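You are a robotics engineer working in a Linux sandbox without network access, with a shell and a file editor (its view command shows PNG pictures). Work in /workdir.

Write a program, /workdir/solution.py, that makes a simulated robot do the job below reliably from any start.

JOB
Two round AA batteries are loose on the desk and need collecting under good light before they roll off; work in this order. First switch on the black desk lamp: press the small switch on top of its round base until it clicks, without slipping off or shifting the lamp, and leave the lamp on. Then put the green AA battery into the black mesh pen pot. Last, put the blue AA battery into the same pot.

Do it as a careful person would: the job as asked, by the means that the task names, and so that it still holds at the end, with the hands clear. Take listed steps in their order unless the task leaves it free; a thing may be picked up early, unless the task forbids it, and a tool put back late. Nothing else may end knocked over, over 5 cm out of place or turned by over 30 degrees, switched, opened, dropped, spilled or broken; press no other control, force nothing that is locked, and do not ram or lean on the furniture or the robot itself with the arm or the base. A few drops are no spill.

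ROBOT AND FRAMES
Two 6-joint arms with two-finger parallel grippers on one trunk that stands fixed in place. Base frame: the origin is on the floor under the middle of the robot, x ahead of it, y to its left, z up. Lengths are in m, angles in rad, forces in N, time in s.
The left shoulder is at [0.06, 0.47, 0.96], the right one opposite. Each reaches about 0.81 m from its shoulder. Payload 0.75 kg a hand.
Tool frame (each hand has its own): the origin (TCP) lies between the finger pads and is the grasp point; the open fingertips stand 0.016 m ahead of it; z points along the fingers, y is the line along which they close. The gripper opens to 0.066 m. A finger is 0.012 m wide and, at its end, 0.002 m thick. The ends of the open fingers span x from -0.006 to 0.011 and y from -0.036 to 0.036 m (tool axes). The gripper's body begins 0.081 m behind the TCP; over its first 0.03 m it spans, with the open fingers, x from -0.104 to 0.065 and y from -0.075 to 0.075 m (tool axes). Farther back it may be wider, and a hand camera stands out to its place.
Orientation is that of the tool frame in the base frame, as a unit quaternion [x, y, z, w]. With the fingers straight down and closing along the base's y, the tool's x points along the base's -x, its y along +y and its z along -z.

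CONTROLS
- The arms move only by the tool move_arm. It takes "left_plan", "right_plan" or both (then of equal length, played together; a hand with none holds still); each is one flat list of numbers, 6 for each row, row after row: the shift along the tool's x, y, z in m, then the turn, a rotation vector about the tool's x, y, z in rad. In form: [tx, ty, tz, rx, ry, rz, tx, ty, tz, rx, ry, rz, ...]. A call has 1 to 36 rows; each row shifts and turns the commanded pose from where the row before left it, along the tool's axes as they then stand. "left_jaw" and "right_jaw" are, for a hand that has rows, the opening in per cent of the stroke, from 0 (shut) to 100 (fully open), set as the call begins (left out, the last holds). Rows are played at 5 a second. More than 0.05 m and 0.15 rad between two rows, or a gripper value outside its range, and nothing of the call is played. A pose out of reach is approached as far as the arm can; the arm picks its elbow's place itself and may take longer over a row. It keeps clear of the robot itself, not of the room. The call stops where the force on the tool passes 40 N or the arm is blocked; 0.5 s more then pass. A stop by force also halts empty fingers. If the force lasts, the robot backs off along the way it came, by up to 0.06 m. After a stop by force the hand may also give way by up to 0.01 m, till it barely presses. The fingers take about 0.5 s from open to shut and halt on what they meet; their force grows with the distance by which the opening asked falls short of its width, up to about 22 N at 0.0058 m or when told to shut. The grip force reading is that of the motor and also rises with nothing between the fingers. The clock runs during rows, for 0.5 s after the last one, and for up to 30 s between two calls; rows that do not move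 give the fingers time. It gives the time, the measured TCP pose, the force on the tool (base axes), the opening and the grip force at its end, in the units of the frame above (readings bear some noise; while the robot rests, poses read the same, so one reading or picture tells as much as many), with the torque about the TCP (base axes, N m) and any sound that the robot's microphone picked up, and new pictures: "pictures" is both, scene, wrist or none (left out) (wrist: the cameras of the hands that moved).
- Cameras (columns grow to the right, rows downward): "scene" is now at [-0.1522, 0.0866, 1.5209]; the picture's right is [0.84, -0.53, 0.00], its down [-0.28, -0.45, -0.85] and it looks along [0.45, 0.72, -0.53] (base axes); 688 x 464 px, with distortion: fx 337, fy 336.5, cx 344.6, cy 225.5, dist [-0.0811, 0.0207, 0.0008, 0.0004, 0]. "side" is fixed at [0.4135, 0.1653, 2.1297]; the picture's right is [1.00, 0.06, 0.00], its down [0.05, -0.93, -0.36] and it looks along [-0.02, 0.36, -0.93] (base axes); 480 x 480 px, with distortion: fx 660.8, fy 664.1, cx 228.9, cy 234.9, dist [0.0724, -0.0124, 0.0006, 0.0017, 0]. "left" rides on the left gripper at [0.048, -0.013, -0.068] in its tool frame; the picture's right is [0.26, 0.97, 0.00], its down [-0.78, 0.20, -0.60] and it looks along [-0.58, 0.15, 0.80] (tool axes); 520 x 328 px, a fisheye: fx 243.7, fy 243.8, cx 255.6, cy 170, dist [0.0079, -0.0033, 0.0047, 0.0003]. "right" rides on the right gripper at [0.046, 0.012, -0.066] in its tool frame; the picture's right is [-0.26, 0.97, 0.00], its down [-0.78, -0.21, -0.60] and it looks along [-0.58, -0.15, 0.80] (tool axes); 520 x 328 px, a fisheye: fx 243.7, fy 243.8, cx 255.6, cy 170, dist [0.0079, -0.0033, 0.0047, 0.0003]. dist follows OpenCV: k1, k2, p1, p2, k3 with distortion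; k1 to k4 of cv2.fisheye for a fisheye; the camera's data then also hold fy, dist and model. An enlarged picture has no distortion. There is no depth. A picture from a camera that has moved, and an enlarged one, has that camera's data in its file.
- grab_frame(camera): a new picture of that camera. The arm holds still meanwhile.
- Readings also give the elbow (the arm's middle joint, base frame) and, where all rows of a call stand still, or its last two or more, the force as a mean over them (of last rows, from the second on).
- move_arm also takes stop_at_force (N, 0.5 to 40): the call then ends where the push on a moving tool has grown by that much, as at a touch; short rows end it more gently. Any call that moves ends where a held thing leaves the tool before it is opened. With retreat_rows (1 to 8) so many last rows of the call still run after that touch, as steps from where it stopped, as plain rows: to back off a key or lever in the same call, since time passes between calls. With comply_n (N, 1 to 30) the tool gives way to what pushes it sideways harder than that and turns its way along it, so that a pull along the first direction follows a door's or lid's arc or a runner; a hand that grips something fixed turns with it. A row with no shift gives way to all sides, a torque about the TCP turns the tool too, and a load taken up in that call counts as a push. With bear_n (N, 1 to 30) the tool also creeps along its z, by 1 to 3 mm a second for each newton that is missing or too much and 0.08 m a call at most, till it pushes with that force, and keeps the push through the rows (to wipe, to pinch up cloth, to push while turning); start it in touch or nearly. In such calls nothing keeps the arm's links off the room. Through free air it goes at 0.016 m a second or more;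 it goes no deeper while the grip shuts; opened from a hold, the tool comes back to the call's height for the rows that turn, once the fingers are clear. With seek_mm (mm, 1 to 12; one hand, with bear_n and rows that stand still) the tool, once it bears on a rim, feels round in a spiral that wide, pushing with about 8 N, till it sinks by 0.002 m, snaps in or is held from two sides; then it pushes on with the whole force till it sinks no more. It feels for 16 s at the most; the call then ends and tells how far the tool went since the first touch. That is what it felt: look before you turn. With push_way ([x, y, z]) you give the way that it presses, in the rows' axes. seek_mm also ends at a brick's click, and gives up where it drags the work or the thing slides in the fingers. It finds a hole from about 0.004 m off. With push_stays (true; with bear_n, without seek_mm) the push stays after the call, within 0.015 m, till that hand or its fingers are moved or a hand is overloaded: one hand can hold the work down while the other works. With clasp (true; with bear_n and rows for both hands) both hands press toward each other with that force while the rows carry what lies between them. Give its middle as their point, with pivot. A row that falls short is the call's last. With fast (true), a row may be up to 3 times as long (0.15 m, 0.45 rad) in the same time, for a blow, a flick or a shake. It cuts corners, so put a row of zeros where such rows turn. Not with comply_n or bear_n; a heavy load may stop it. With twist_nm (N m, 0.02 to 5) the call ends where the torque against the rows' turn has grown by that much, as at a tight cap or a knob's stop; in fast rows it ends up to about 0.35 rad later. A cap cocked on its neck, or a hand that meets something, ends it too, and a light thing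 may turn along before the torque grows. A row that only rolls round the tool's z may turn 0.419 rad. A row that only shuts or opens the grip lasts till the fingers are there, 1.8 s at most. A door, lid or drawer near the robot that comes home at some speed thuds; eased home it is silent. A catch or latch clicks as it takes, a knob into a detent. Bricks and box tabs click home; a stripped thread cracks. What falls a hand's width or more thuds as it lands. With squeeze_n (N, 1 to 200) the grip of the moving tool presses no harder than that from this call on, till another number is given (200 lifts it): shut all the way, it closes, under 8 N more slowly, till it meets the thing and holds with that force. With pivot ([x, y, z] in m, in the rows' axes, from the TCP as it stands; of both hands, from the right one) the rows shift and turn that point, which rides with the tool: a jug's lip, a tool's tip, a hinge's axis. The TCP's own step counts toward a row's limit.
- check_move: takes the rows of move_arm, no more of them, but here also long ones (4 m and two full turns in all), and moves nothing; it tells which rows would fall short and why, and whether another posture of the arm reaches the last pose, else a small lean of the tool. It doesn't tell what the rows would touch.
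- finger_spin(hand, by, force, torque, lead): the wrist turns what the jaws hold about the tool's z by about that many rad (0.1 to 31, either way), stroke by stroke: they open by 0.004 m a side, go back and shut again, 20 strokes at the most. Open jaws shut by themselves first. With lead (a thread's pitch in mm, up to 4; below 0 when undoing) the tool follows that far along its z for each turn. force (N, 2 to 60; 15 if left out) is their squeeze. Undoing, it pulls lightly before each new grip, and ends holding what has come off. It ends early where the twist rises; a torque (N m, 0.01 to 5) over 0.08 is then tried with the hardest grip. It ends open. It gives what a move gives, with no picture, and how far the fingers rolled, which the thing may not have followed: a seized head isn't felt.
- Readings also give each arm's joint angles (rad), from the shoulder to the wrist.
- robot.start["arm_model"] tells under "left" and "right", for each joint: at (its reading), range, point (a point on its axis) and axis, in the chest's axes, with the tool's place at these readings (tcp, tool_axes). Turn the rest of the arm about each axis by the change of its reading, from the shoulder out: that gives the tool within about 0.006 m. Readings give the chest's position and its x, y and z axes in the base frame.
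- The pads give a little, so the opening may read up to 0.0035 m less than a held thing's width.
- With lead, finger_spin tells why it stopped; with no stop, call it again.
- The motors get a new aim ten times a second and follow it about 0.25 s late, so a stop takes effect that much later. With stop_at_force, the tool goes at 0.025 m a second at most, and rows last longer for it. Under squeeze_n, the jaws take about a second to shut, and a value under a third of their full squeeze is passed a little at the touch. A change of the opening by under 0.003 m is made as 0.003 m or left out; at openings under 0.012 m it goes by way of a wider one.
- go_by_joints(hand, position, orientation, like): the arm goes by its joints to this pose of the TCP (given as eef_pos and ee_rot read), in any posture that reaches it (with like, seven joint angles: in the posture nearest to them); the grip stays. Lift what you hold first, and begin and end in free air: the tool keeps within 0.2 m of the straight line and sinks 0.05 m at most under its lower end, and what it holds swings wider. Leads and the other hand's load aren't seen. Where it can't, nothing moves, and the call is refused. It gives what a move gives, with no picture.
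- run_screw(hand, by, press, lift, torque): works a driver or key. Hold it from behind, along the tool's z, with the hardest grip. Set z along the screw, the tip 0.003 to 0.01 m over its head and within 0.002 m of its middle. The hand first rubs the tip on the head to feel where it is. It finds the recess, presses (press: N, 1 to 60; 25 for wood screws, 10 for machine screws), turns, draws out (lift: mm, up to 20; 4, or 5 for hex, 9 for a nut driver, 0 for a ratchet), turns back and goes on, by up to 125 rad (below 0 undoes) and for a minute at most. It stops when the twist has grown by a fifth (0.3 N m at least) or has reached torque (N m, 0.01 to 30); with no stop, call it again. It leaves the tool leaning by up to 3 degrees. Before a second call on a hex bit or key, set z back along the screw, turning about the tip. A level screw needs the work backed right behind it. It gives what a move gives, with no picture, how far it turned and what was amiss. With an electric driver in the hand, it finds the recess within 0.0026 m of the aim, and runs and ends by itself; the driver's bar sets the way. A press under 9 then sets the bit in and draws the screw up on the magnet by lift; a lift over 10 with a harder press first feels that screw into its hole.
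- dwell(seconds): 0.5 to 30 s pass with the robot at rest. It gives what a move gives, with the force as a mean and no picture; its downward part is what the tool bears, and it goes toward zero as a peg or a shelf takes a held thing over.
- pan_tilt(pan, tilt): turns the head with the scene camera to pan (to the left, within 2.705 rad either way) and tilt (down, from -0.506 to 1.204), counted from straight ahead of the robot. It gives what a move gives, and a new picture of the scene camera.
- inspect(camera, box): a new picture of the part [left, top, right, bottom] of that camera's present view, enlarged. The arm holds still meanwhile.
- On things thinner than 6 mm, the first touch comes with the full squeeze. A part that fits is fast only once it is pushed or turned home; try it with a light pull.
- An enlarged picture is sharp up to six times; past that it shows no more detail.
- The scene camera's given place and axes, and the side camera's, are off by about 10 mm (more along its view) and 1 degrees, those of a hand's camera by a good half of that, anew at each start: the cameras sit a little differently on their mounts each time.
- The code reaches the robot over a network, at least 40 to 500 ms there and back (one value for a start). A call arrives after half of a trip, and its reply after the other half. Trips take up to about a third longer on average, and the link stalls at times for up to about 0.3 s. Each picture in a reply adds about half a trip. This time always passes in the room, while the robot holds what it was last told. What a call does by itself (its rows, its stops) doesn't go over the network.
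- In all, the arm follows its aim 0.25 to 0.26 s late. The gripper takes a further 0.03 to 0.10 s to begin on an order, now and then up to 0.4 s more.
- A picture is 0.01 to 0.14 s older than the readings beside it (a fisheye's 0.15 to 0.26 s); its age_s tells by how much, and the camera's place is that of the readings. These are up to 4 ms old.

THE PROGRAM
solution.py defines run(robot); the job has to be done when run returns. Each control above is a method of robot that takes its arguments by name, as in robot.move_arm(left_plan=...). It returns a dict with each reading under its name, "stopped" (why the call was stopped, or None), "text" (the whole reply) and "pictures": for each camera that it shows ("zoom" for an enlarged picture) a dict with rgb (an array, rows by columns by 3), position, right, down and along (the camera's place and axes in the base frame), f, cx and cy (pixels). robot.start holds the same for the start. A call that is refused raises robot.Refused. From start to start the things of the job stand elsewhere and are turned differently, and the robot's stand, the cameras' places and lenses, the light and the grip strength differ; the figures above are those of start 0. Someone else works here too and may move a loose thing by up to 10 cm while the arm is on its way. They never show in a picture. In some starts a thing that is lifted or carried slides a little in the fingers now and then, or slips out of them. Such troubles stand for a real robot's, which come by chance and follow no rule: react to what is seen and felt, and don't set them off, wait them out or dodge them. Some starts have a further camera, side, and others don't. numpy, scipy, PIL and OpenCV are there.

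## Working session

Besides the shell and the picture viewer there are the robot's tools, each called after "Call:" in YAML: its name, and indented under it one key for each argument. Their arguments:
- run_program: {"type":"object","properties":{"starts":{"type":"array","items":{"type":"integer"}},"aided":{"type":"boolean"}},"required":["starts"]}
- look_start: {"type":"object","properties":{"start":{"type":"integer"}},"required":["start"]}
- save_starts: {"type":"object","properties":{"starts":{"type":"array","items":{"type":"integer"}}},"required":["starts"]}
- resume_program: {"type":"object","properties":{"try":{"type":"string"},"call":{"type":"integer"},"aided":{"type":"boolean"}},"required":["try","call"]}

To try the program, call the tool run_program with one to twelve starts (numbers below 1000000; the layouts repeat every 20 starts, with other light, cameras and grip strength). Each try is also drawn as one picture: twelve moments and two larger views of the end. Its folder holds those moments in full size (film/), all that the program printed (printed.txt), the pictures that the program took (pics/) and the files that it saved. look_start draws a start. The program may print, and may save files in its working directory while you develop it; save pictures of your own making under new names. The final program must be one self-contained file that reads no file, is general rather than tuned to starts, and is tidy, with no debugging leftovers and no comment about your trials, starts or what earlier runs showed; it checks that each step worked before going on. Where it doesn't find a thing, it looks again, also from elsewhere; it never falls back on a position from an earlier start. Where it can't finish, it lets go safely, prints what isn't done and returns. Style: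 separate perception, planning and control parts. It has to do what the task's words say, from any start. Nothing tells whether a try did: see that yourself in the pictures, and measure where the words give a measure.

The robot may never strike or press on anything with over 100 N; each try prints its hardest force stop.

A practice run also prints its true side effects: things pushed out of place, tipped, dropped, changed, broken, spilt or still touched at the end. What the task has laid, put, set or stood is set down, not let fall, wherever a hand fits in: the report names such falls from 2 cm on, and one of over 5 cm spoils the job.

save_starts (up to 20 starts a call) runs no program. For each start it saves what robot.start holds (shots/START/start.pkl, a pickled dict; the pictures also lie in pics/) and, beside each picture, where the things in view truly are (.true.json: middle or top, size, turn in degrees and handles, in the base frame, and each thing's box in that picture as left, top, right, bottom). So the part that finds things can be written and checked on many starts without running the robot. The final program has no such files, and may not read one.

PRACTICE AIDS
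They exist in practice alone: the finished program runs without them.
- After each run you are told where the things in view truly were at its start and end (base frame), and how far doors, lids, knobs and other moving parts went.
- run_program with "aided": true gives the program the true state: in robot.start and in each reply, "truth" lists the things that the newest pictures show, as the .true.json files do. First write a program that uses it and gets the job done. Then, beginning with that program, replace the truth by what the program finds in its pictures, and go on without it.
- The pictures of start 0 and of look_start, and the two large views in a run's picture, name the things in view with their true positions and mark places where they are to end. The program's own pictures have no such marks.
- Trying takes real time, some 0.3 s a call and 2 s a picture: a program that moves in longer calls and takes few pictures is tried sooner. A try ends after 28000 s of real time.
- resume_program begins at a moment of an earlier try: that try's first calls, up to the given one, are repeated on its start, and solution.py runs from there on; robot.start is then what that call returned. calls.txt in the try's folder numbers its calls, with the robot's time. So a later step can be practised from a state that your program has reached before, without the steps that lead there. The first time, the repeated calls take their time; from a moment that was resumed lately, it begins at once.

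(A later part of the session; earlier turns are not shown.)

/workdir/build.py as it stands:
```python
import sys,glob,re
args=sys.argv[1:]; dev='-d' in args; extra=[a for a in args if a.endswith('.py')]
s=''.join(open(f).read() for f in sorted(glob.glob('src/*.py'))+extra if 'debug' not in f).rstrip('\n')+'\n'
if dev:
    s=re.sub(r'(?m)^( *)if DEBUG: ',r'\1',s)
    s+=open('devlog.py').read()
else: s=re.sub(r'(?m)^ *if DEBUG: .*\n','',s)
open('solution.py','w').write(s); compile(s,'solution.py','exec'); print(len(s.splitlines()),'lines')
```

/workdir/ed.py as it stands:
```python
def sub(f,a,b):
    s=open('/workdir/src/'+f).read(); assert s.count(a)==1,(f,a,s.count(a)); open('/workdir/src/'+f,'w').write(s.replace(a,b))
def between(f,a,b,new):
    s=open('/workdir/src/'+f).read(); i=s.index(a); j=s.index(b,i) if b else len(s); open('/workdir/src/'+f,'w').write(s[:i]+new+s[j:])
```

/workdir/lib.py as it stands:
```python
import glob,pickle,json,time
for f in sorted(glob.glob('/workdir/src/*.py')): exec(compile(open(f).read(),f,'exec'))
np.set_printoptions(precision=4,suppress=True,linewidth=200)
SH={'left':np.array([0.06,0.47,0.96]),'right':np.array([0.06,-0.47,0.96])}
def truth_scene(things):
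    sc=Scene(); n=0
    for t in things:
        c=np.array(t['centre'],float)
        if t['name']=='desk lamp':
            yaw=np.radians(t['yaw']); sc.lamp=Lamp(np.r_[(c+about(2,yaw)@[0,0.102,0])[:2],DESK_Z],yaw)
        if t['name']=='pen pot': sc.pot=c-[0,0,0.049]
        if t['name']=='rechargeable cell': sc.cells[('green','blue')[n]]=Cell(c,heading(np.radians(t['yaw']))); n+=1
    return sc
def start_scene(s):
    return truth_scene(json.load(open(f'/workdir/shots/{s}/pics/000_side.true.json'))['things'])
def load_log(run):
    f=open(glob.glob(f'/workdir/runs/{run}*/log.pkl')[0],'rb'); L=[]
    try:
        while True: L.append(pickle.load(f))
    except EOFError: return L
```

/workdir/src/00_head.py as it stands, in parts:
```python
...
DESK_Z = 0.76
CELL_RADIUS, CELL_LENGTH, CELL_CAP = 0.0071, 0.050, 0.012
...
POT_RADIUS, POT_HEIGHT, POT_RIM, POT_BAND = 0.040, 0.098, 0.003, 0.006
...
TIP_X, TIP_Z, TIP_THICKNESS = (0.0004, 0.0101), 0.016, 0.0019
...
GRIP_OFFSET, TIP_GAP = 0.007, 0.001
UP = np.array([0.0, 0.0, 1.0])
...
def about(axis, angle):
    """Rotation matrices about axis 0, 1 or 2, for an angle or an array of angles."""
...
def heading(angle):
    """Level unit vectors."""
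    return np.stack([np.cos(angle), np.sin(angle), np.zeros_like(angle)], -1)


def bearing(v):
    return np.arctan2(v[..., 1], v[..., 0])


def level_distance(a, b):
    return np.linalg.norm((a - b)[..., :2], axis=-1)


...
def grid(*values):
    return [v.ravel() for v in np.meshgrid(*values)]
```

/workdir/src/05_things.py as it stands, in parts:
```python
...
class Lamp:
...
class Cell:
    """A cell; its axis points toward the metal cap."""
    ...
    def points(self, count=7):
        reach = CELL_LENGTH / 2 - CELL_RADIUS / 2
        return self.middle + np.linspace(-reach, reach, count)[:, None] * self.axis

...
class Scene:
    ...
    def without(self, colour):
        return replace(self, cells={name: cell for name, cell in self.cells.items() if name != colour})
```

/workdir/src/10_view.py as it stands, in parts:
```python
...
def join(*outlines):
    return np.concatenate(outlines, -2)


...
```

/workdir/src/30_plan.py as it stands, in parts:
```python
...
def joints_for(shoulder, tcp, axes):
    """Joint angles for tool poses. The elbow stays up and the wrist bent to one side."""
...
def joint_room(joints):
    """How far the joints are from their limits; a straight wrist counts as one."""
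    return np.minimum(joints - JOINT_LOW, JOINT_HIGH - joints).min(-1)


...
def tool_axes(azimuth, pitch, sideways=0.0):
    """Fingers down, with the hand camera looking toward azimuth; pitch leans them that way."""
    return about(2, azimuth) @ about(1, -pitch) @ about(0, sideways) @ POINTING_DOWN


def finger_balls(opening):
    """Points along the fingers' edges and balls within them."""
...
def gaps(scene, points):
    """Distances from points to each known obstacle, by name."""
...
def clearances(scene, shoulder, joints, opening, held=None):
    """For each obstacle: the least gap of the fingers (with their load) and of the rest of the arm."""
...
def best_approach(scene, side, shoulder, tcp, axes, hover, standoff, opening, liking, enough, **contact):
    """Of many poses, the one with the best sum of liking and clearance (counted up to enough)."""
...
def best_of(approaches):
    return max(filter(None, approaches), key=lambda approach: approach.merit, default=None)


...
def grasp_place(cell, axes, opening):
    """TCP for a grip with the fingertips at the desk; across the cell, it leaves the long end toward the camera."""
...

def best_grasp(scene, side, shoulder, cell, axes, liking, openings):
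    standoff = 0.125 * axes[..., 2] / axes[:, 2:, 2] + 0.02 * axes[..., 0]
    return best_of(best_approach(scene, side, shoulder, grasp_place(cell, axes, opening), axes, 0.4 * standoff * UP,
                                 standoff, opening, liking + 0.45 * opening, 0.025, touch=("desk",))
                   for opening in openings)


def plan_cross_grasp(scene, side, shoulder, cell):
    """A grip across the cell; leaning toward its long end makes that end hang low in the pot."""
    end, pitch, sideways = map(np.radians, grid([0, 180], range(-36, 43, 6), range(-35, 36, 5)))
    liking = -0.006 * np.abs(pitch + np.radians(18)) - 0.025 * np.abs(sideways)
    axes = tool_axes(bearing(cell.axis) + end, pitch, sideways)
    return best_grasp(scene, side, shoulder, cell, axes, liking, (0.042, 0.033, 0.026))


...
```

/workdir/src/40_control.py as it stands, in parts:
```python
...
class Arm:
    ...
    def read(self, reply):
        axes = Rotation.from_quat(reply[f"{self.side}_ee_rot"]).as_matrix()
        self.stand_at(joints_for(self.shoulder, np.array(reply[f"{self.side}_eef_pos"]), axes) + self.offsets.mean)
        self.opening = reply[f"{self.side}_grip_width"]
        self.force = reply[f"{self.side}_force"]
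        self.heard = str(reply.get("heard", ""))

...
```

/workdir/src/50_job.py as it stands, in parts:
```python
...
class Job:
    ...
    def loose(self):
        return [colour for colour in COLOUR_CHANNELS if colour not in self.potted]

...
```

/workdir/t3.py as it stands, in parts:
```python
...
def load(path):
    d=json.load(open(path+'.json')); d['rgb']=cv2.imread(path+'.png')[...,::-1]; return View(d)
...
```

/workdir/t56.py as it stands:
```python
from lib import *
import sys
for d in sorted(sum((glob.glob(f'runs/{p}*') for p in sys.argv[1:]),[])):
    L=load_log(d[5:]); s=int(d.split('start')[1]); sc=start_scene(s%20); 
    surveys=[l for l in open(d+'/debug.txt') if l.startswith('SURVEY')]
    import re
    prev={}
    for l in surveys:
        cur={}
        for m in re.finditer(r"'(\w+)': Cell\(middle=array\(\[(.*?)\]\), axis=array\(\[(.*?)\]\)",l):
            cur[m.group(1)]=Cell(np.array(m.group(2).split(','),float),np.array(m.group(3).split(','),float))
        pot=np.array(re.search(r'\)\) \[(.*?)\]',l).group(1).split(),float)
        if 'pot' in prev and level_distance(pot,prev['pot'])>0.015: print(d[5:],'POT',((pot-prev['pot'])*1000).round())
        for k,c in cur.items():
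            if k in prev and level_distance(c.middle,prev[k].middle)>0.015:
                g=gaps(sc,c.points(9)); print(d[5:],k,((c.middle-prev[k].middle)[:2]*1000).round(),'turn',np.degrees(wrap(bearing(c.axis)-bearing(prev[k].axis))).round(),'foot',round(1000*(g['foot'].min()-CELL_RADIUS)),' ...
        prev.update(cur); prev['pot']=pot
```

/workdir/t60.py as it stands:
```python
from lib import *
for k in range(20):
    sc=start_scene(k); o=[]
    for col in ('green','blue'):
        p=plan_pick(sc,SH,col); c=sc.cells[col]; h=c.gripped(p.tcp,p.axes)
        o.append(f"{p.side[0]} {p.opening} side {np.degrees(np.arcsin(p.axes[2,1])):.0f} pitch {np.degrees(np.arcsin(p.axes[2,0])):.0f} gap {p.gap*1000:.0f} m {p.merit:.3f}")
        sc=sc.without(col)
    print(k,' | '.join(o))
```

```bash
cd /workdir && python3 - <<'E'
from ed import *
sub('30_plan.py',"range(-36, 43, 6), range(-35, 36, 5)))","range(-36, 43, 6), range(-25, 26, 5)))")
sub('30_plan.py',"    liking = -0.006 * np.abs(pitch + np.radians(18)) - 0.025 * np.abs(sideways)\n    axes = tool_axes(bearing(cell.axis) + end, pitch, sideways)\n    return best_grasp(scene, side, shoulder, cell, axes, liking, (0.042, 0.033, 0.026))",
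"    axes = tool_axes(bearing(cell.axis) + end, pitch, sideways)\n    return best_grasp(scene, side, shoulder, cell, axes, -0.006 * np.abs(pitch + np.radians(18)), (0.042, 0.033, 0.026))")
s=open('src/30_plan.py').read()
i,j=s.index('def best_grasp'),s.index('def plan_cross_grasp')
s=s[:i]+'''def best_grasp(scene, side, shoulder, cell, axes, liking, openings):
    """A wide opening forgives more, but with a lean to the side it leaves the grip shallow."""
    standoff, grasps = 0.125 * axes[..., 2] / axes[:, 2:, 2] + 0.02 * axes[..., 0], []
    for opening in openings:
        lost_depth = opening / 2 * np.abs(axes[:, 2, 1])
        grasps.append(best_approach(scene, side, shoulder, grasp_place(cell, axes, opening), axes, 0.4 * standoff * UP,
                                    standoff, opening, liking + 0.45 * opening - 600 * lost_depth ** 2, 0.025,
                                    touch=("desk",)))
    return best_of(grasps)


'''+s[j:]
open('src/30_plan.py','w').write(s)
E
python3 t60.py
```

```text
0 l 0.042 side 0 pitch 18 gap 67 m 0.156 | l 0.042 side 0 pitch 18 gap 49 m 0.156
1 l 0.042 side 0 pitch 18 gap 44 m 0.156 | l 0.042 side -5 pitch 24 gap 44 m 0.152
2 l 0.042 side 0 pitch 12 gap 26 m 0.155 | l 0.042 side 0 pitch 18 gap 52 m 0.156
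3 l 0.042 side -5 pitch 24 gap 11 m 0.137 | l 0.042 side 0 pitch 24 gap 28 m 0.153
4 l 0.042 side 0 pitch 18 gap 67 m 0.152 | l 0.042 side -5 pitch 24 gap 52 m 0.149
5 l 0.042 side 0 pitch 18 gap 50 m 0.154 | l 0.042 side 0 pitch 18 gap 67 m 0.154
6 l 0.042 side 0 pitch 0 gap 29 m 0.152 | l 0.042 side -5 pitch 12 gap 26 m 0.151
7 l 0.042 side 0 pitch 18 gap 44 m 0.156 | l 0.042 side 0 pitch 6 gap 36 m 0.154
8 l 0.042 side -5 pitch 18 gap 41 m 0.153 | l 0.042 side 0 pitch 0 gap 26 m 0.152
9 l 0.042 side 0 pitch 6 gap 19 m 0.147 | l 0.042 side 0 pitch 6 gap 27 m 0.153
10 l 0.042 side 0 pitch -24 gap 27 m 0.149 | l 0.042 side 0 pitch 6 gap 34 m 0.154
11 l 0.042 side -10 pitch 6 gap 24 m 0.142 | l 0.042 side 0 pitch 18 gap 48 m 0.155
12 l 0.042 side 0 pitch -18 gap 35 m 0.149 | r 0.042 side -5 pitch 12 gap 12 m 0.131
13 l 0.042 side 0 pitch 18 gap 32 m 0.153 | l 0.042 side -5 pitch -12 gap 31 m 0.147
14 l 0.042 side 0 pitch 0 gap 26 m 0.152 | l 0.042 side 0 pitch 18 gap 56 m 0.155
15 l 0.042 side 0 pitch 18 gap 43 m 0.154 | l 0.042 side 5 pitch 24 gap 55 m 0.151
16 l 0.042 side 0 pitch 18 gap 29 m 0.156 | l 0.042 side -5 pitch 6 gap 18 m 0.145
17 l 0.042 side 0 pitch 12 gap 33 m 0.154 | l 0.026 side 15 pitch 0 gap 31 m 0.135
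18 l 0.042 side 0 pitch 18 gap 58 m 0.156 | l 0.042 side 0 pitch 12 gap 39 m 0.155
19 l 0.042 side 5 pitch 12 gap 28 m 0.152 | l 0.042 side 0 pitch 24 gap 30 m 0.156
```

```bash
cd /workdir && cat > exp6.py <<'E'


_pick, _cross, _relaid = plan_pick, plan_cross_grasp, set()


def plan_pick(scene, shoulders, colour):
    global plan_cross_grasp
    plan_cross_grasp = _cross if colour in _relaid else (lambda *a: None)
    plan = _pick(scene, shoulders, colour)
    if plan is None:
        plan_cross_grasp = _cross
        plan = _pick(scene, shoulders, colour)
    return plan


_set = Job.set_down


def _set_down(self, arm):
    _relaid.add(self.loose()[0])
    print("Trouble: (relay)", self.robot.count, arm.side, arm.opening)
    _set(self, arm)


Job.set_down = _set_down
E
python3 build.py -d exp6.py
```

```text
1594 lines
```

Call:
run_program:
  starts: [23,30,40,37]
  aided: true

```text
start 23: the program ran to its end; ended at 607 s after 255 calls; force stops 0; side effects: none; picture: runs/027_start23/film.png
truly, at the start (base frame, m): desk lamp switch middle [0.517, -0.177, 0.782], slid to -0.0 (shut 0.0, open 0.002); rechargeable cell middle [0.484, 0.079, 0.767], turned -67.0 degrees; pen pot middle [0.556, 0.074, 0.809], turned -175.0 degrees; rechargeable cell middle [0.427, 0.082, 0.767], turned 90.0 degrees; desk lamp middle [0.47, -0.249, 0.988], turned 0.0 degrees; notebook middle [0.61, 0.24, 0.766], turned -2.0 degrees
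truly, at the end (base frame, m): desk lamp switch middle [0.517, -0.177, 0.782], slid to -0.0 (shut 0.0, open 0.002); rechargeable cell middle [0.57, 0.081, 0.771], turned -62.0 degrees; pen pot middle [0.557, 0.072, 0.809], turned -175.0 degrees; rechargeable cell middle [0.549, 0.069, 0.771], turned 143.0 degrees
truly, parts that move: desk lamp switch slides from 0 (shut) to 2 (open) mm: -0 at the start, -0 to -0 on the way, -0 at the end; right control key slides from 0 (shut) to 4 (open) mm: -0 at the start, -0 to -0 on the way, -0 at the end; fn key slides from 0 (shut) to 4 (open) mm: -0 at the start, -0 to -0 on the way, -0 at the end; left key slides from 0 (shut) to 4 (open) mm: -0 at the start, -0 to -0 on the way, -0 at the end; menu key slides from 0 (shut) to 4 (open) mm: -0 at the start, -0 to -0 on the way, -0 at the end; down key slides from 0 (shut) to 4 (open) mm: -0 at the start, -0 to -0 on the way, -0 at the end; right key slides from 0 (shut) to 4 (open) mm: -0 at the start, -0 to -0 on the way, -0 at the end; space key slides from 0 (shut) to 4 (open) mm: -0 at the start, -0 to -0 on the way, -0 at the end
Trouble: the green battery no longer lies as it did
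Trouble: (relay) 100 right 0.049
Trouble: (relay) 189 left 0.049
Done.

start 30: the program ran to its end; ended at 318 s after 178 calls; force stops 0; side effects: none; picture: runs/027_start30/film.png
truly, at the start (base frame, m): desk lamp switch middle [0.467, -0.127, 0.782], slid to -0.0 (shut 0.0, open 0.002); rechargeable cell middle [0.367, 0.037, 0.767], turned -15.0 degrees; pen pot middle [0.46, 0.082, 0.809], turned 85.0 degrees; rechargeable cell middle [0.328, 0.123, 0.767], turned -140.0 degrees; desk lamp middle [0.42, -0.199, 0.988], turned 0.0 degrees; notebook middle [0.56, 0.29, 0.766], turned -2.0 degrees; water bowl middle [0.66, 0.103, 0.786], turned -90.0 degrees
truly, at the end (base frame, m): desk lamp switch middle [0.467, -0.127, 0.782], slid to -0.0 (shut 0.0, open 0.002); rechargeable cell middle [0.461, 0.028, 0.767], turned -15.0 degrees; pen pot middle [0.46, 0.082, 0.809], turned 85.0 degrees; rechargeable cell middle [0.328, 0.123, 0.767], turned -140.0 degrees
truly, parts that move: desk lamp switch slides from 0 (shut) to 2 (open) mm: -0 at the start, -0 to -0 on the way, -0 at the end; right key slides from 0 (shut) to 4 (open) mm: -0 at the start, -0 to -0 on the way, -0 at the end; down key slides from 0 (shut) to 4 (open) mm: -0 at the start, -0 to -0 on the way, -0 at the end; end key slides from 0 (shut) to 4 (open) mm: -0 at the start, -0 to -0 on the way, -0 at the end; left key slides from 0 (shut) to 4 (open) mm: -0 at the start, -0 to -0 on the way, -0 at the end; high g piano key turns from 0 (shut) to 4 (open) degrees: -0 at the start, -0 to -0 on the way, -0 at the end; high a piano key turns from 0 (shut) to 4 (open) degrees: -0 at the start, -0 to -0 on the way, -0 at the end; high f piano key turns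 from 0 (shut) to 4 (open) degrees: -0 at the start, -0 to -0 on the way, -0 at the end
Trouble: the green battery no longer lies as it did
Trouble: no hand can get at the green battery
Trouble: no hand can get at the green battery
Trouble: no hand can get at the green battery
Trouble: no hand can get at the green battery
Trouble: no hand can get at the green battery
Trouble: no hand can get at the green battery
Trouble: no hand can get at the green battery
Trouble: no hand can get at the green battery
Trouble: no hand can get at the green battery
Trouble: no hand can get at the green battery
Trouble: no hand can get at the green battery
Not done: put the green battery into the pen pot; put the blue battery into the pen pot

start 40: the program ran to its end; ended at 370 s after 224 calls; force stops 0; side effects: none; picture: runs/027_start40/film.png
truly, at the start (base frame, m): desk lamp switch middle [0.632, 0.594, 0.782], slid to -0.0 (shut 0.0, open 0.002); rechargeable cell middle [0.265, 0.822, 0.767], turned 158.0 degrees; pen pot middle [0.479, 0.771, 0.809], turned 79.0 degrees; rechargeable cell middle [0.411, 0.555, 0.767], turned 103.0 degrees
truly, at the end (base frame, m): desk lamp switch middle [0.632, 0.594, 0.782], slid to -0.0 (shut 0.0, open 0.002); rechargeable cell middle [0.485, 0.779, 0.771], turned -1.0 degrees; pen pot middle [0.479, 0.771, 0.809], turned 79.0 degrees; rechargeable cell middle [0.482, 0.764, 0.771], turned 2.0 degrees
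truly, parts that move: desk lamp switch slides from 0 (shut) to 2 (open) mm: -0 at the start, -0 to -0 on the way, -0 at the end; left key slides from 0 (shut) to 4 (open) mm: -0 at the start, -0 to -0 on the way, -0 at the end; right control key slides from 0 (shut) to 4 (open) mm: -0 at the start, -0 to -0 on the way, -0 at the end; down key slides from 0 (shut) to 4 (open) mm: -0 at the start, -0 to -0 on the way, -0 at the end; fn key slides from 0 (shut) to 4 (open) mm: -0 at the start, -0 to -0 on the way, -0 at the end; right key slides from 0 (shut) to 4 (open) mm: -0 at the start, -0 to -0 on the way, -0 at the end; menu key slides from 0 (shut) to 4 (open) mm: -0 at the start, -0 to -0 on the way, -0 at the end; space key slides from 0 (shut) to 4 (open) mm: -0 at the start, -0 to -0 on the way, -0 at the end
Trouble: (relay) 71 left 0.049
Trouble: (relay) 159 left 0.049
Done.

start 37: the program ran to its end; ended at 483 s after 263 calls; force stops 0; side effects: none; picture: runs/027_start37/film.png
truly, at the start (base frame, m): desk lamp switch middle [0.517, -0.177, 0.782], slid to -0.0 (shut 0.0, open 0.002); rechargeable cell middle [0.352, 0.025, 0.767], turned 145.0 degrees; pen pot middle [0.534, 0.054, 0.809], turned -83.0 degrees; rechargeable cell middle [0.44, 0.01, 0.767], turned -103.0 degrees; desk lamp middle [0.47, -0.249, 0.988], turned 0.0 degrees
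truly, at the end (base frame, m): desk lamp switch middle [0.517, -0.177, 0.782], slid to -0.0 (shut 0.0, open 0.002); rechargeable cell middle [0.55, 0.037, 0.789], turned 66.0 degrees; pen pot middle [0.536, 0.053, 0.809], turned -83.0 degrees; rechargeable cell middle [0.547, 0.063, 0.771], turned 142.0 degrees
truly, parts that move: desk lamp switch slides from 0 (shut) to 2 (open) mm: -0 at the start, -0 to -0 on the way, -0 at the end; right control key slides from 0 (shut) to 4 (open) mm: -0 at the start, -0 to -0 on the way, -0 at the end; left key slides from 0 (shut) to 4 (open) mm: -0 at the start, -0 to -0 on the way, -0 at the end; fn key slides from 0 (shut) to 4 (open) mm: -0 at the start, -0 to -0 on the way, -0 at the end; down key slides from 0 (shut) to 4 (open) mm: -0 at the start, -0 to -0 on the way, -0 at the end; menu key slides from 0 (shut) to 4 (open) mm: -0 at the start, -0 to -0 on the way, -0 at the end; right key slides from 0 (shut) to 4 (open) mm: -0 at the start, -0 to -0 on the way, -0 at the end; space key slides from 0 (shut) to 4 (open) mm: -0 at the start, -0 to -0 on the way, -0 at the end
Trouble: the green battery no longer lies as it did
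Trouble: (relay) 101 left 0.0488
Trouble: (relay) 195 left 0.0489
Done.
```

```bash
cd /workdir && python3 t56.py 027; ls runs/027_start30/pics | tail -5; grep -n "SURVEY" runs/027_start30/debug.txt | sed -n 3p | cut -c1-400; python3 - <<'E'
import cv2,glob
f=sorted(glob.glob('/workdir/runs/027_start30/pics/*scene.png'))[-1]; a=cv2.imread(f); print(a.shape)
cv2.imwrite('/workdir/t.png',cv2.resize(a[60:400,150:560],None,fx=2,fy=2,interpolation=cv2.INTER_CUBIC))
E
```

```text
027_start23 green [ -2. -95.] turn 0.0 foot 20 pot 62 deck 277
027_start23 green [-123.    6.] turn 175.0 foot 65 pot 167 deck 156
027_start23 blue [-24. -27.] turn -121.0 foot 104 pot 92 deck 189
027_start30 green [94. -9.] turn 0.0 foot 38 pot 6 deck 244
027_start37 green [-48. -27.] turn 7.0 foot 106 pot 173 deck 91
027_start37 green [64. 41.] turn 98.0 foot 105 pot 112 deck 167
027_start37 blue [-63.  26.] turn 75.0 foot 97 pot 94 deck 163
027_start40 green [ 132. -194.] turn 31.0 foot 74 pot 106 deck 182
027_start40 blue [-17.  75.] turn 90.0 foot 78 pot 105 deck 179
190_zoom.png
191_scene.json
191_scene.png
192_zoom.json
192_zoom.png
87:SURVEY 79 Lamp(foot=array([ 0.4184, -0.0984,  0.7599]), yaw=np.float64(0.0)) [0.4569 0.0807 0.76  ] {'green': Cell(middle=array([0.4596, 0.0272, 0.7671]), axis=array([-0.9684,  0.2495,  0.    ])), 'blue': Cell(middle=array([0.3277, 0.1228, 0.7671]), axis=array([ 0.7685,  0.6398, -0.    ]))} True set()
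(464, 688, 3)
```

View /workdir/t.png

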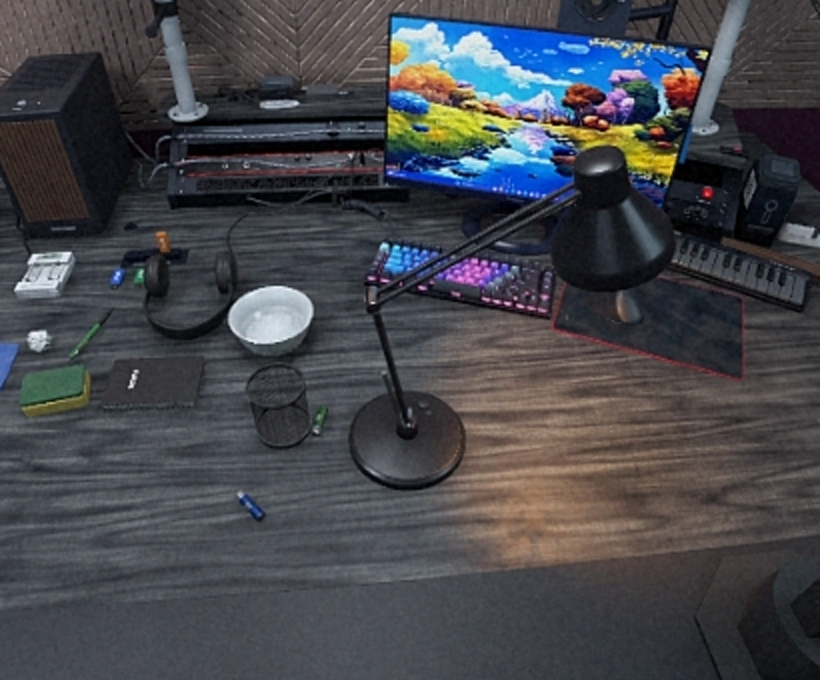

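```bash
cd /workdir && cat > t61.py <<'E'
from lib import *
import sys
from multiprocessing import Pool
def sample(k):
    rng=np.random.default_rng(k); sc=start_scene(k%20); col=('green','blue')[k//20%2]
    if col=='blue': sc=sc.without('green')
    c=sc.cells[col]
    for _ in range(40):
        n=Cell(c.middle+rng.uniform(0.05,0.1)*heading(rng.uniform(0,6.28)),heading(rng.uniform(0,6.28)) if rng.random()<.5 else c.axis)
        o=sc.without(col); p=n.points(9); g=gaps(o,p)
        near={'foot':g['foot'].min()-CELL_RADIUS,'pot':level_distance(p,sc.pot).min()-POT_RADIUS-CELL_RADIUS}
        if col=='green': near['blue']=g['blue'].min()-CELL_RADIUS
        if 0.004<min(near.values()) and g['deck'].min()>0.04: break
    sc.cells[col]=n; w=min(near,key=near.get)
    return sc,col,w,near[w]
def work(k):
    sc,col,w,gap=sample(k); o=sc.without(col); c=sc.cells[col]; best=-1
    if gap>0.04 and c.middle[0]<0.42: return k,1
    for f in (plan_cross_grasp,plan_end_grasp):
        for s in SH:
            p=f(o,s,SH[s],c)
            if p and p.gap>best and p.opening/2*abs(p.axes[2,1])<0.0046: best=p.gap
            if best>0.005: return k,best
    return k,best
if __name__=='__main__':
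    with Pool(2) as P: R=P.map(work,range(int(sys.argv[1])),chunksize=10)
    H=[r for r in R if r[1]<0.005]; pickle.dump([r[0] for r in H],open('t61.pkl','wb'))
    print(len(H),'of',len(R),'none',sum(r[1]<0 for r in H))
    for k,b in H:
        sc,col,w,gap=sample(k); c=sc.cells[col]; print(k%20,w,round(gap*1000),'rel pot',((c.middle-sc.pot)[:2]*1000).round(),round(np.degrees(bearing(c.axis))%180),round(b*1000))
E
time OMP_NUM_THREADS=1 python3 t61.py 2400
```

```text
25 of 2400 none 8
17 foot 8 rel pot [-40. -82.] 79 -1000
10 pot 21 rel pot [ -7. -68.] 165 -1000
19 pot 13 rel pot [ -6. -79.] 66 -1000
3 pot 9 rel pot [-49. -48.] 90 5
9 blue 5 rel pot [-173.  -30.] 40 3
19 pot 4 rel pot [-18. -56.] 12 4
11 foot 9 rel pot [-36. -87.] 105 -1000
11 pot 4 rel pot [-54. -48.] 51 -1000
10 foot 5 rel pot [-11. -86.] 165 -1000
11 pot 8 rel pot [-51. -50.] 80 2
19 foot 15 rel pot [ -19. -100.] 167 4
11 pot 15 rel pot [-39. -70.] 30 4
10 foot 8 rel pot [-22. -73.] 17 -1000
1 foot 10 rel pot [-47. -92.] 71 3
11 pot 6 rel pot [-51. -46.] 80 2
10 foot 6 rel pot [-41. -77.] 165 3
17 pot 19 rel pot [ -3. -67.] 2 3
11 foot 9 rel pot [-60. -66.] 80 -1000
3 foot 30 rel pot [-59. -84.] 113 2
11 foot 19 rel pot [-63. -54.] 80 5
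17 pot 26 rel pot [ -8. -74.] 6 3
4 foot 5 rel pot [-82. -55.] 159 5
7 pot 5 rel pot [-6. 60.] 153 5
17 pot 13 rel pot [-39. -67.] 90 4
17 foot 5 rel pot [-69. -97.] 29 2
real	0m52.069s
user	1m32.364s
sys	0m8.489s
```

```bash
cd /workdir && cat > t62.py <<'E'
from t61 import *
def cases():
    out=[]
    for k in pickle.load(open('t61.pkl','rb')):
        sc,col,w,gap=sample(k); out.append((sc.without(col),sc.cells[col]))
    sc=start_scene(10); sc.pot=np.array([0.4569,0.0807,0.76]); sc.lamp=Lamp(np.array([0.4184,-0.0984,0.76]),0.)
    out.append((sc.without('green'),Cell(np.array([0.4596,0.0272,0.7671]),np.array([-0.9684,0.2495,0]))))
    return out
def tryit(o,c,offs,skews,sides,openings):
    best=-1
    for s in SH:
      for opening in openings:
        end,pitch,sideways,skew,off=grid([0,180],range(-42,43,7),sides,skews,offs)
        end,pitch,sideways,skew=map(np.radians,(end,pitch,sideways,skew))
        axes=tool_axes(bearing(c.axis)+end+skew,pitch,sideways)
        tcp=c.middle-off[:,None]*c.axis-axes@[np.mean(TIP_X),0,TIP_Z]
        lowest = tcp[..., 2] + (axes[..., 2, :] @ finger_balls(opening)[:, :3].T).min(-1)
        tcp=tcp + axes[..., 2] * ((DESK_Z + TIP_GAP - lowest) / axes[..., 2, 2])[..., None]
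        standoff=0.125 * axes[..., 2] / axes[:, 2:, 2] + 0.02 * axes[..., 0]
        p=best_approach(o,s,SH[s],tcp,axes,0.4*standoff*UP,standoff,opening,0*off,0.025,touch=('desk',))
        if p: best=max(best,p.gap)
    return round(best*1000) if best>0 else -1
S=range(-20,21,10)
V={'base':([-.007,.007],[0],S,[.026]),'off':([-.018,0,.018],[0],S,[.026]),'skew':([-.007,.007],[-30,-15,0,15,30],S,[.03]),'side':([-.007,.007],[0],range(-40,41,10),[.022]),'off+skew':([-.017,0,.017],[-30,-15,0,15,30],S,[.03]),'off+side':([-.018,0,.018],[0],range(-30,31,10),[.024])}
def w(c): return [tryit(*c,*v) for v in V.values()]
if __name__=='__main__':
    with Pool(2) as P: R=np.array(P.map(w,cases()))
    for n,r in zip(V,R.T): print(n.ljust(9),(r<0).sum(),(r<5).sum(),' '.join(f'{x:2d}' for x in r))
E
time OMP_NUM_THREADS=1 python3 t62.py
```

```text
base      6 10  6 -1 19 -1  9  9 -1 22 -1  3  9 14 -1 21  5  3  4 11 15 13  6 12 12  5  2 -1
off       5 8  2  3 21 -1 15 17 -1 23 -1  3 14 18 -1 25  8  7  8  8 18 14 13 19 21  8  6 -1
skew      3 6 16 -1 19 21 13 11  3 25 -1 22 11 12  2 25 20  3  7 21 27 26  9 12 21 18  7 -1
side      3 5 26 -1 21 25 13 10  3 28 -1 22 11 18  6 26 24  4  5 24 34 25  5 16 20 28 12 -1
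off+skew  2 4 26  4 17 26 23 19  7 22 -1 22 17 13  3 26 14  8 14 24 30 25 15 19 25 18 11 -1
off+side  2 3 25  3 21 27 24 17  8 30 -1 14 15 19  6 31 18  7  9 18 34 21 13 23 25 18 13 -1
real	0m9.381s
user	0m16.814s
sys	0m0.920s
```

```bash
cd /workdir && cat > t63.py <<'E'
from t62 import *
C=cases()
for idx in (8,1,25):
  o,c=C[idx]
  az,lean,roll=map(np.radians,grid(range(0,360,6),range(0,61,6),range(0,360,15)))
  axes=tool_axes(az,lean)@about(2,roll)
  for name,pt in (('end+',c.middle+0.031*c.axis),('end-',c.middle-0.031*c.axis),('top',c.middle+0.007*UP)):
    for s in SH:
      tcp=pt-axes@[.005,0,TIP_Z]; j=joints_for(SH[s],tcp,axes); ok=joint_room(j)>0
      if not ok.any(): continue
      cl=clearances(o,SH[s],j[ok],0.0); g=np.min([b if n=='desk' else np.minimum(a,b) for n,(a,b) in cl.items()],0); i=g.argmax()
      print(idx,name,pt[:2].round(3),s,round(g[i]*1000),'az,lean,roll',np.degrees([az[ok][i],lean[ok][i],roll[ok][i]]).round(),{n:(round(a[i]*1000),round(b[i]*1000)) for n,(a,b) in cl.items() if min(a[i],b[i])<g[i]+0.004})
E
python3 t63.py
```

```text
8 end+ [ 0.479 -0.012] left 6 az,lean,roll [342.  30. 285.] {'desk': (5, 52), 'foot': (7, 32), 'stem': (51, 6), 'pot': (7, 6)}
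8 end+ [ 0.479 -0.012] right 5 az,lean,roll [348.  30. 300.] {'desk': (5, 52), 'foot': (5, 27), 'stem': (43, 6), 'pot': (7, 6)}
8 end- [0.419 0.004] left 14 az,lean,roll [324.  48. 330.] {'desk': (3, 15), 'foot': (14, 59), 'pot': (16, 23)}
8 end- [0.419 0.004] right 12 az,lean,roll [336.  42. 165.] {'desk': (4, 12), 'foot': (12, 51), 'pot': (29, 15)}
8 top [ 0.449 -0.004] left 6 az,lean,roll [312.  12. 240.] {'foot': (6, 65), 'stem': (62, 8), 'pot': (16, 6)}
8 top [ 0.449 -0.004] right 6 az,lean,roll [342.  54. 270.] {'foot': (6, 17)}
1 end+ [0.483 0.006] left 8 az,lean,roll [  6.  24. 285.] {'desk': (6, 63), 'stem': (65, 9), 'pot': (14, 8)}
1 end+ [0.483 0.006] right 10 az,lean,roll [90. 24. 15.] {'desk': (5, 53), 'foot': (13, 28), 'stem': (48, 10)}
1 end- [0.423 0.022] left 23 az,lean,roll [354.  42.  90.] {'desk': (5, 29), 'foot': (23, 49), 'pot': (25, 26)}
1 end- [0.423 0.022] right 24 az,lean,roll [  0.  42. 270.] {'desk': (5, 29), 'foot': (25, 26), 'pot': (24, 29)}
1 top [0.453 0.014] left 17 az,lean,roll [  0.  42. 300.] {'desk': (11, 39), 'foot': (17, 17), 'stem': (52, 19), 'pot': (17, 18)}
1 top [0.453 0.014] right 17 az,lean,roll [  0.  42. 300.] {'desk': (11, 39), 'foot': (17, 17), 'stem': (52, 19), 'pot': (17, 18)}
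25 end+ [0.43  0.035] left 12 az,lean,roll [ 30.  36. 240.] {'desk': (5, 41), 'pot': (12, 20)}
25 end+ [0.43  0.035] right 12 az,lean,roll [ 30.  36. 240.] {'desk': (5, 41), 'pot': (12, 20)}
25 end- [0.49  0.019] left 6 az,lean,roll [ 18.  42. 300.] {'desk': (4, 32), 'foot': (13, 9), 'pot': (7, 6)}
25 end- [0.49  0.019] right 17 az,lean,roll [90. 30. 15.] {'desk': (4, 44), 'foot': (23, 19), 'stem': (61, 17), 'shade': (286, 20)}
25 top [0.46  0.027] left 9 az,lean,roll [ 18.  48. 210.] {'desk': (10, 10), 'foot': (11, 9), 'pot': (9, 15)}
25 top [0.46  0.027] right 11 az,lean,roll [102.  30.  90.] {'desk': (13, 59), 'stem': (50, 11), 'pot': (11, 23)}
```

```bash
cd /workdir && cat > t64.py <<'E'
from t62 import *
V={'end':([0],[90],[0],[.059]),'end skew':([0],[78,84,90,96,102],[0],[.06]),'end side':([0],[90],[-7,0,7],[.059]),'end both':([0],[78,84,90,96,102],[-7,0,7],[.06]),'x':([-.016,0,.016],[-20,0,20],range(-20,21,10),[.027])}
def w(c): return [tryit(*c,*v) for v in V.values()]
if __name__=='__main__':
    with Pool(2) as P: R=np.array(P.map(w,cases()))
    for n,r in zip(V,R.T): print(n.ljust(9),(r<0).sum(),(r<5).sum(),' '.join(f'{x:2d}' for x in r))
E
time OMP_NUM_THREADS=1 python3 t64.py
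```

```text
end       18 23 -1 -1 -1  6  4 -1 -1 -1 -1  4 -1 -1 -1  5  3 -1 -1 -1 -1  3 -1 -1  5  4 -1 -1
end skew  17 20 -1 -1 -1 12 11 -1 -1 -1 -1  4 -1 -1 -1  7  5 -1 -1 -1  3  7 -1 -1 12  4 -1 -1
end side  15 18 -1 -1 -1 11  6 -1 -1 -1 -1  4  6 -1 -1  8  3 -1 -1 -1  7  9 -1 -1 10  8  4 -1
end both  10 16  3 -1 -1 17 13  4 -1  4 -1  9 10 -1 -1  9  8 -1 -1  2  8  9 -1  2 17  8  4 -1
x         2 3 13  5 18 15 18 16  9 25 -1 11 17 14  3 25  9  7 12  6 35 19 16 17 25 13 10 -1
real	0m3.787s
user	0m6.276s
sys	0m0.405s
```

```bash
cd /workdir && cat > t65.py <<'E'
from t62 import *
import t57
R=pickle.load(open('t57.pkl','rb')); K=[r[0] for r in R if r[4] is None or r[4][1]<-0.5]
def w(k):
    sc,col,wh,gap=t57.sample(k); c=(sc.without(col),sc.cells[col])
    return round(gap*1000),tryit(*c,[-.016,0,.016],[-20,0,20],range(-20,21,10),[.027]),tryit(*c,[0],[90],[0],[.059])
if __name__=='__main__':
    with Pool(2) as P: X=np.array(P.map(w,K))
    X=X[X[:,0].argsort()]
    for r in X.T: print((r<0).sum(),(r<5).sum(),' '.join(f'{x:2d}' for x in r))
E
time OMP_NUM_THREADS=1 python3 t65.py
```

```text
0 20  2  2  2  3  3  3  3  3  3  3  3  3  3  3  4  4  4  4  4  4  5  5  5  5  5  6  6  6  6  6  6  6  6  6  6  6  7  7  7  7  7  7  7  8  8  8  8  8  8  8  8  8  8  8  9  9  9 10 10 10 10 11 11 11 11 11 12 12 12
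2 9  5 16 19  8 24 11  3 10 11  7  4 10 10 11 12 13 17  4 21 14  2 15  3 14 21 13 20  5 21 13  9 26 15 10 10  8  6 23 21 21 20 16 10 10 -1  7  7 15  4 17 13 21  7 16 17 14  4 -1 17 21 18 11 16 10  9 19 15 15 17
10 15  4 -1  4  4 -1  7  5  8 -1  7  4 15 -1 24  3  8 18 13  6 -1  8  8  9 13  5 11 -1  9  7 10  7  5  6 12 -1  7 16 18  8 -1  8 10  9  9 -1 13  9 19 13  9 12  9 17 11 11 14 12 -1 10 11 14 14 11 13 15 11 11 16 11
real	0m8.142s
user	0m14.110s
sys	0m1.026s
```

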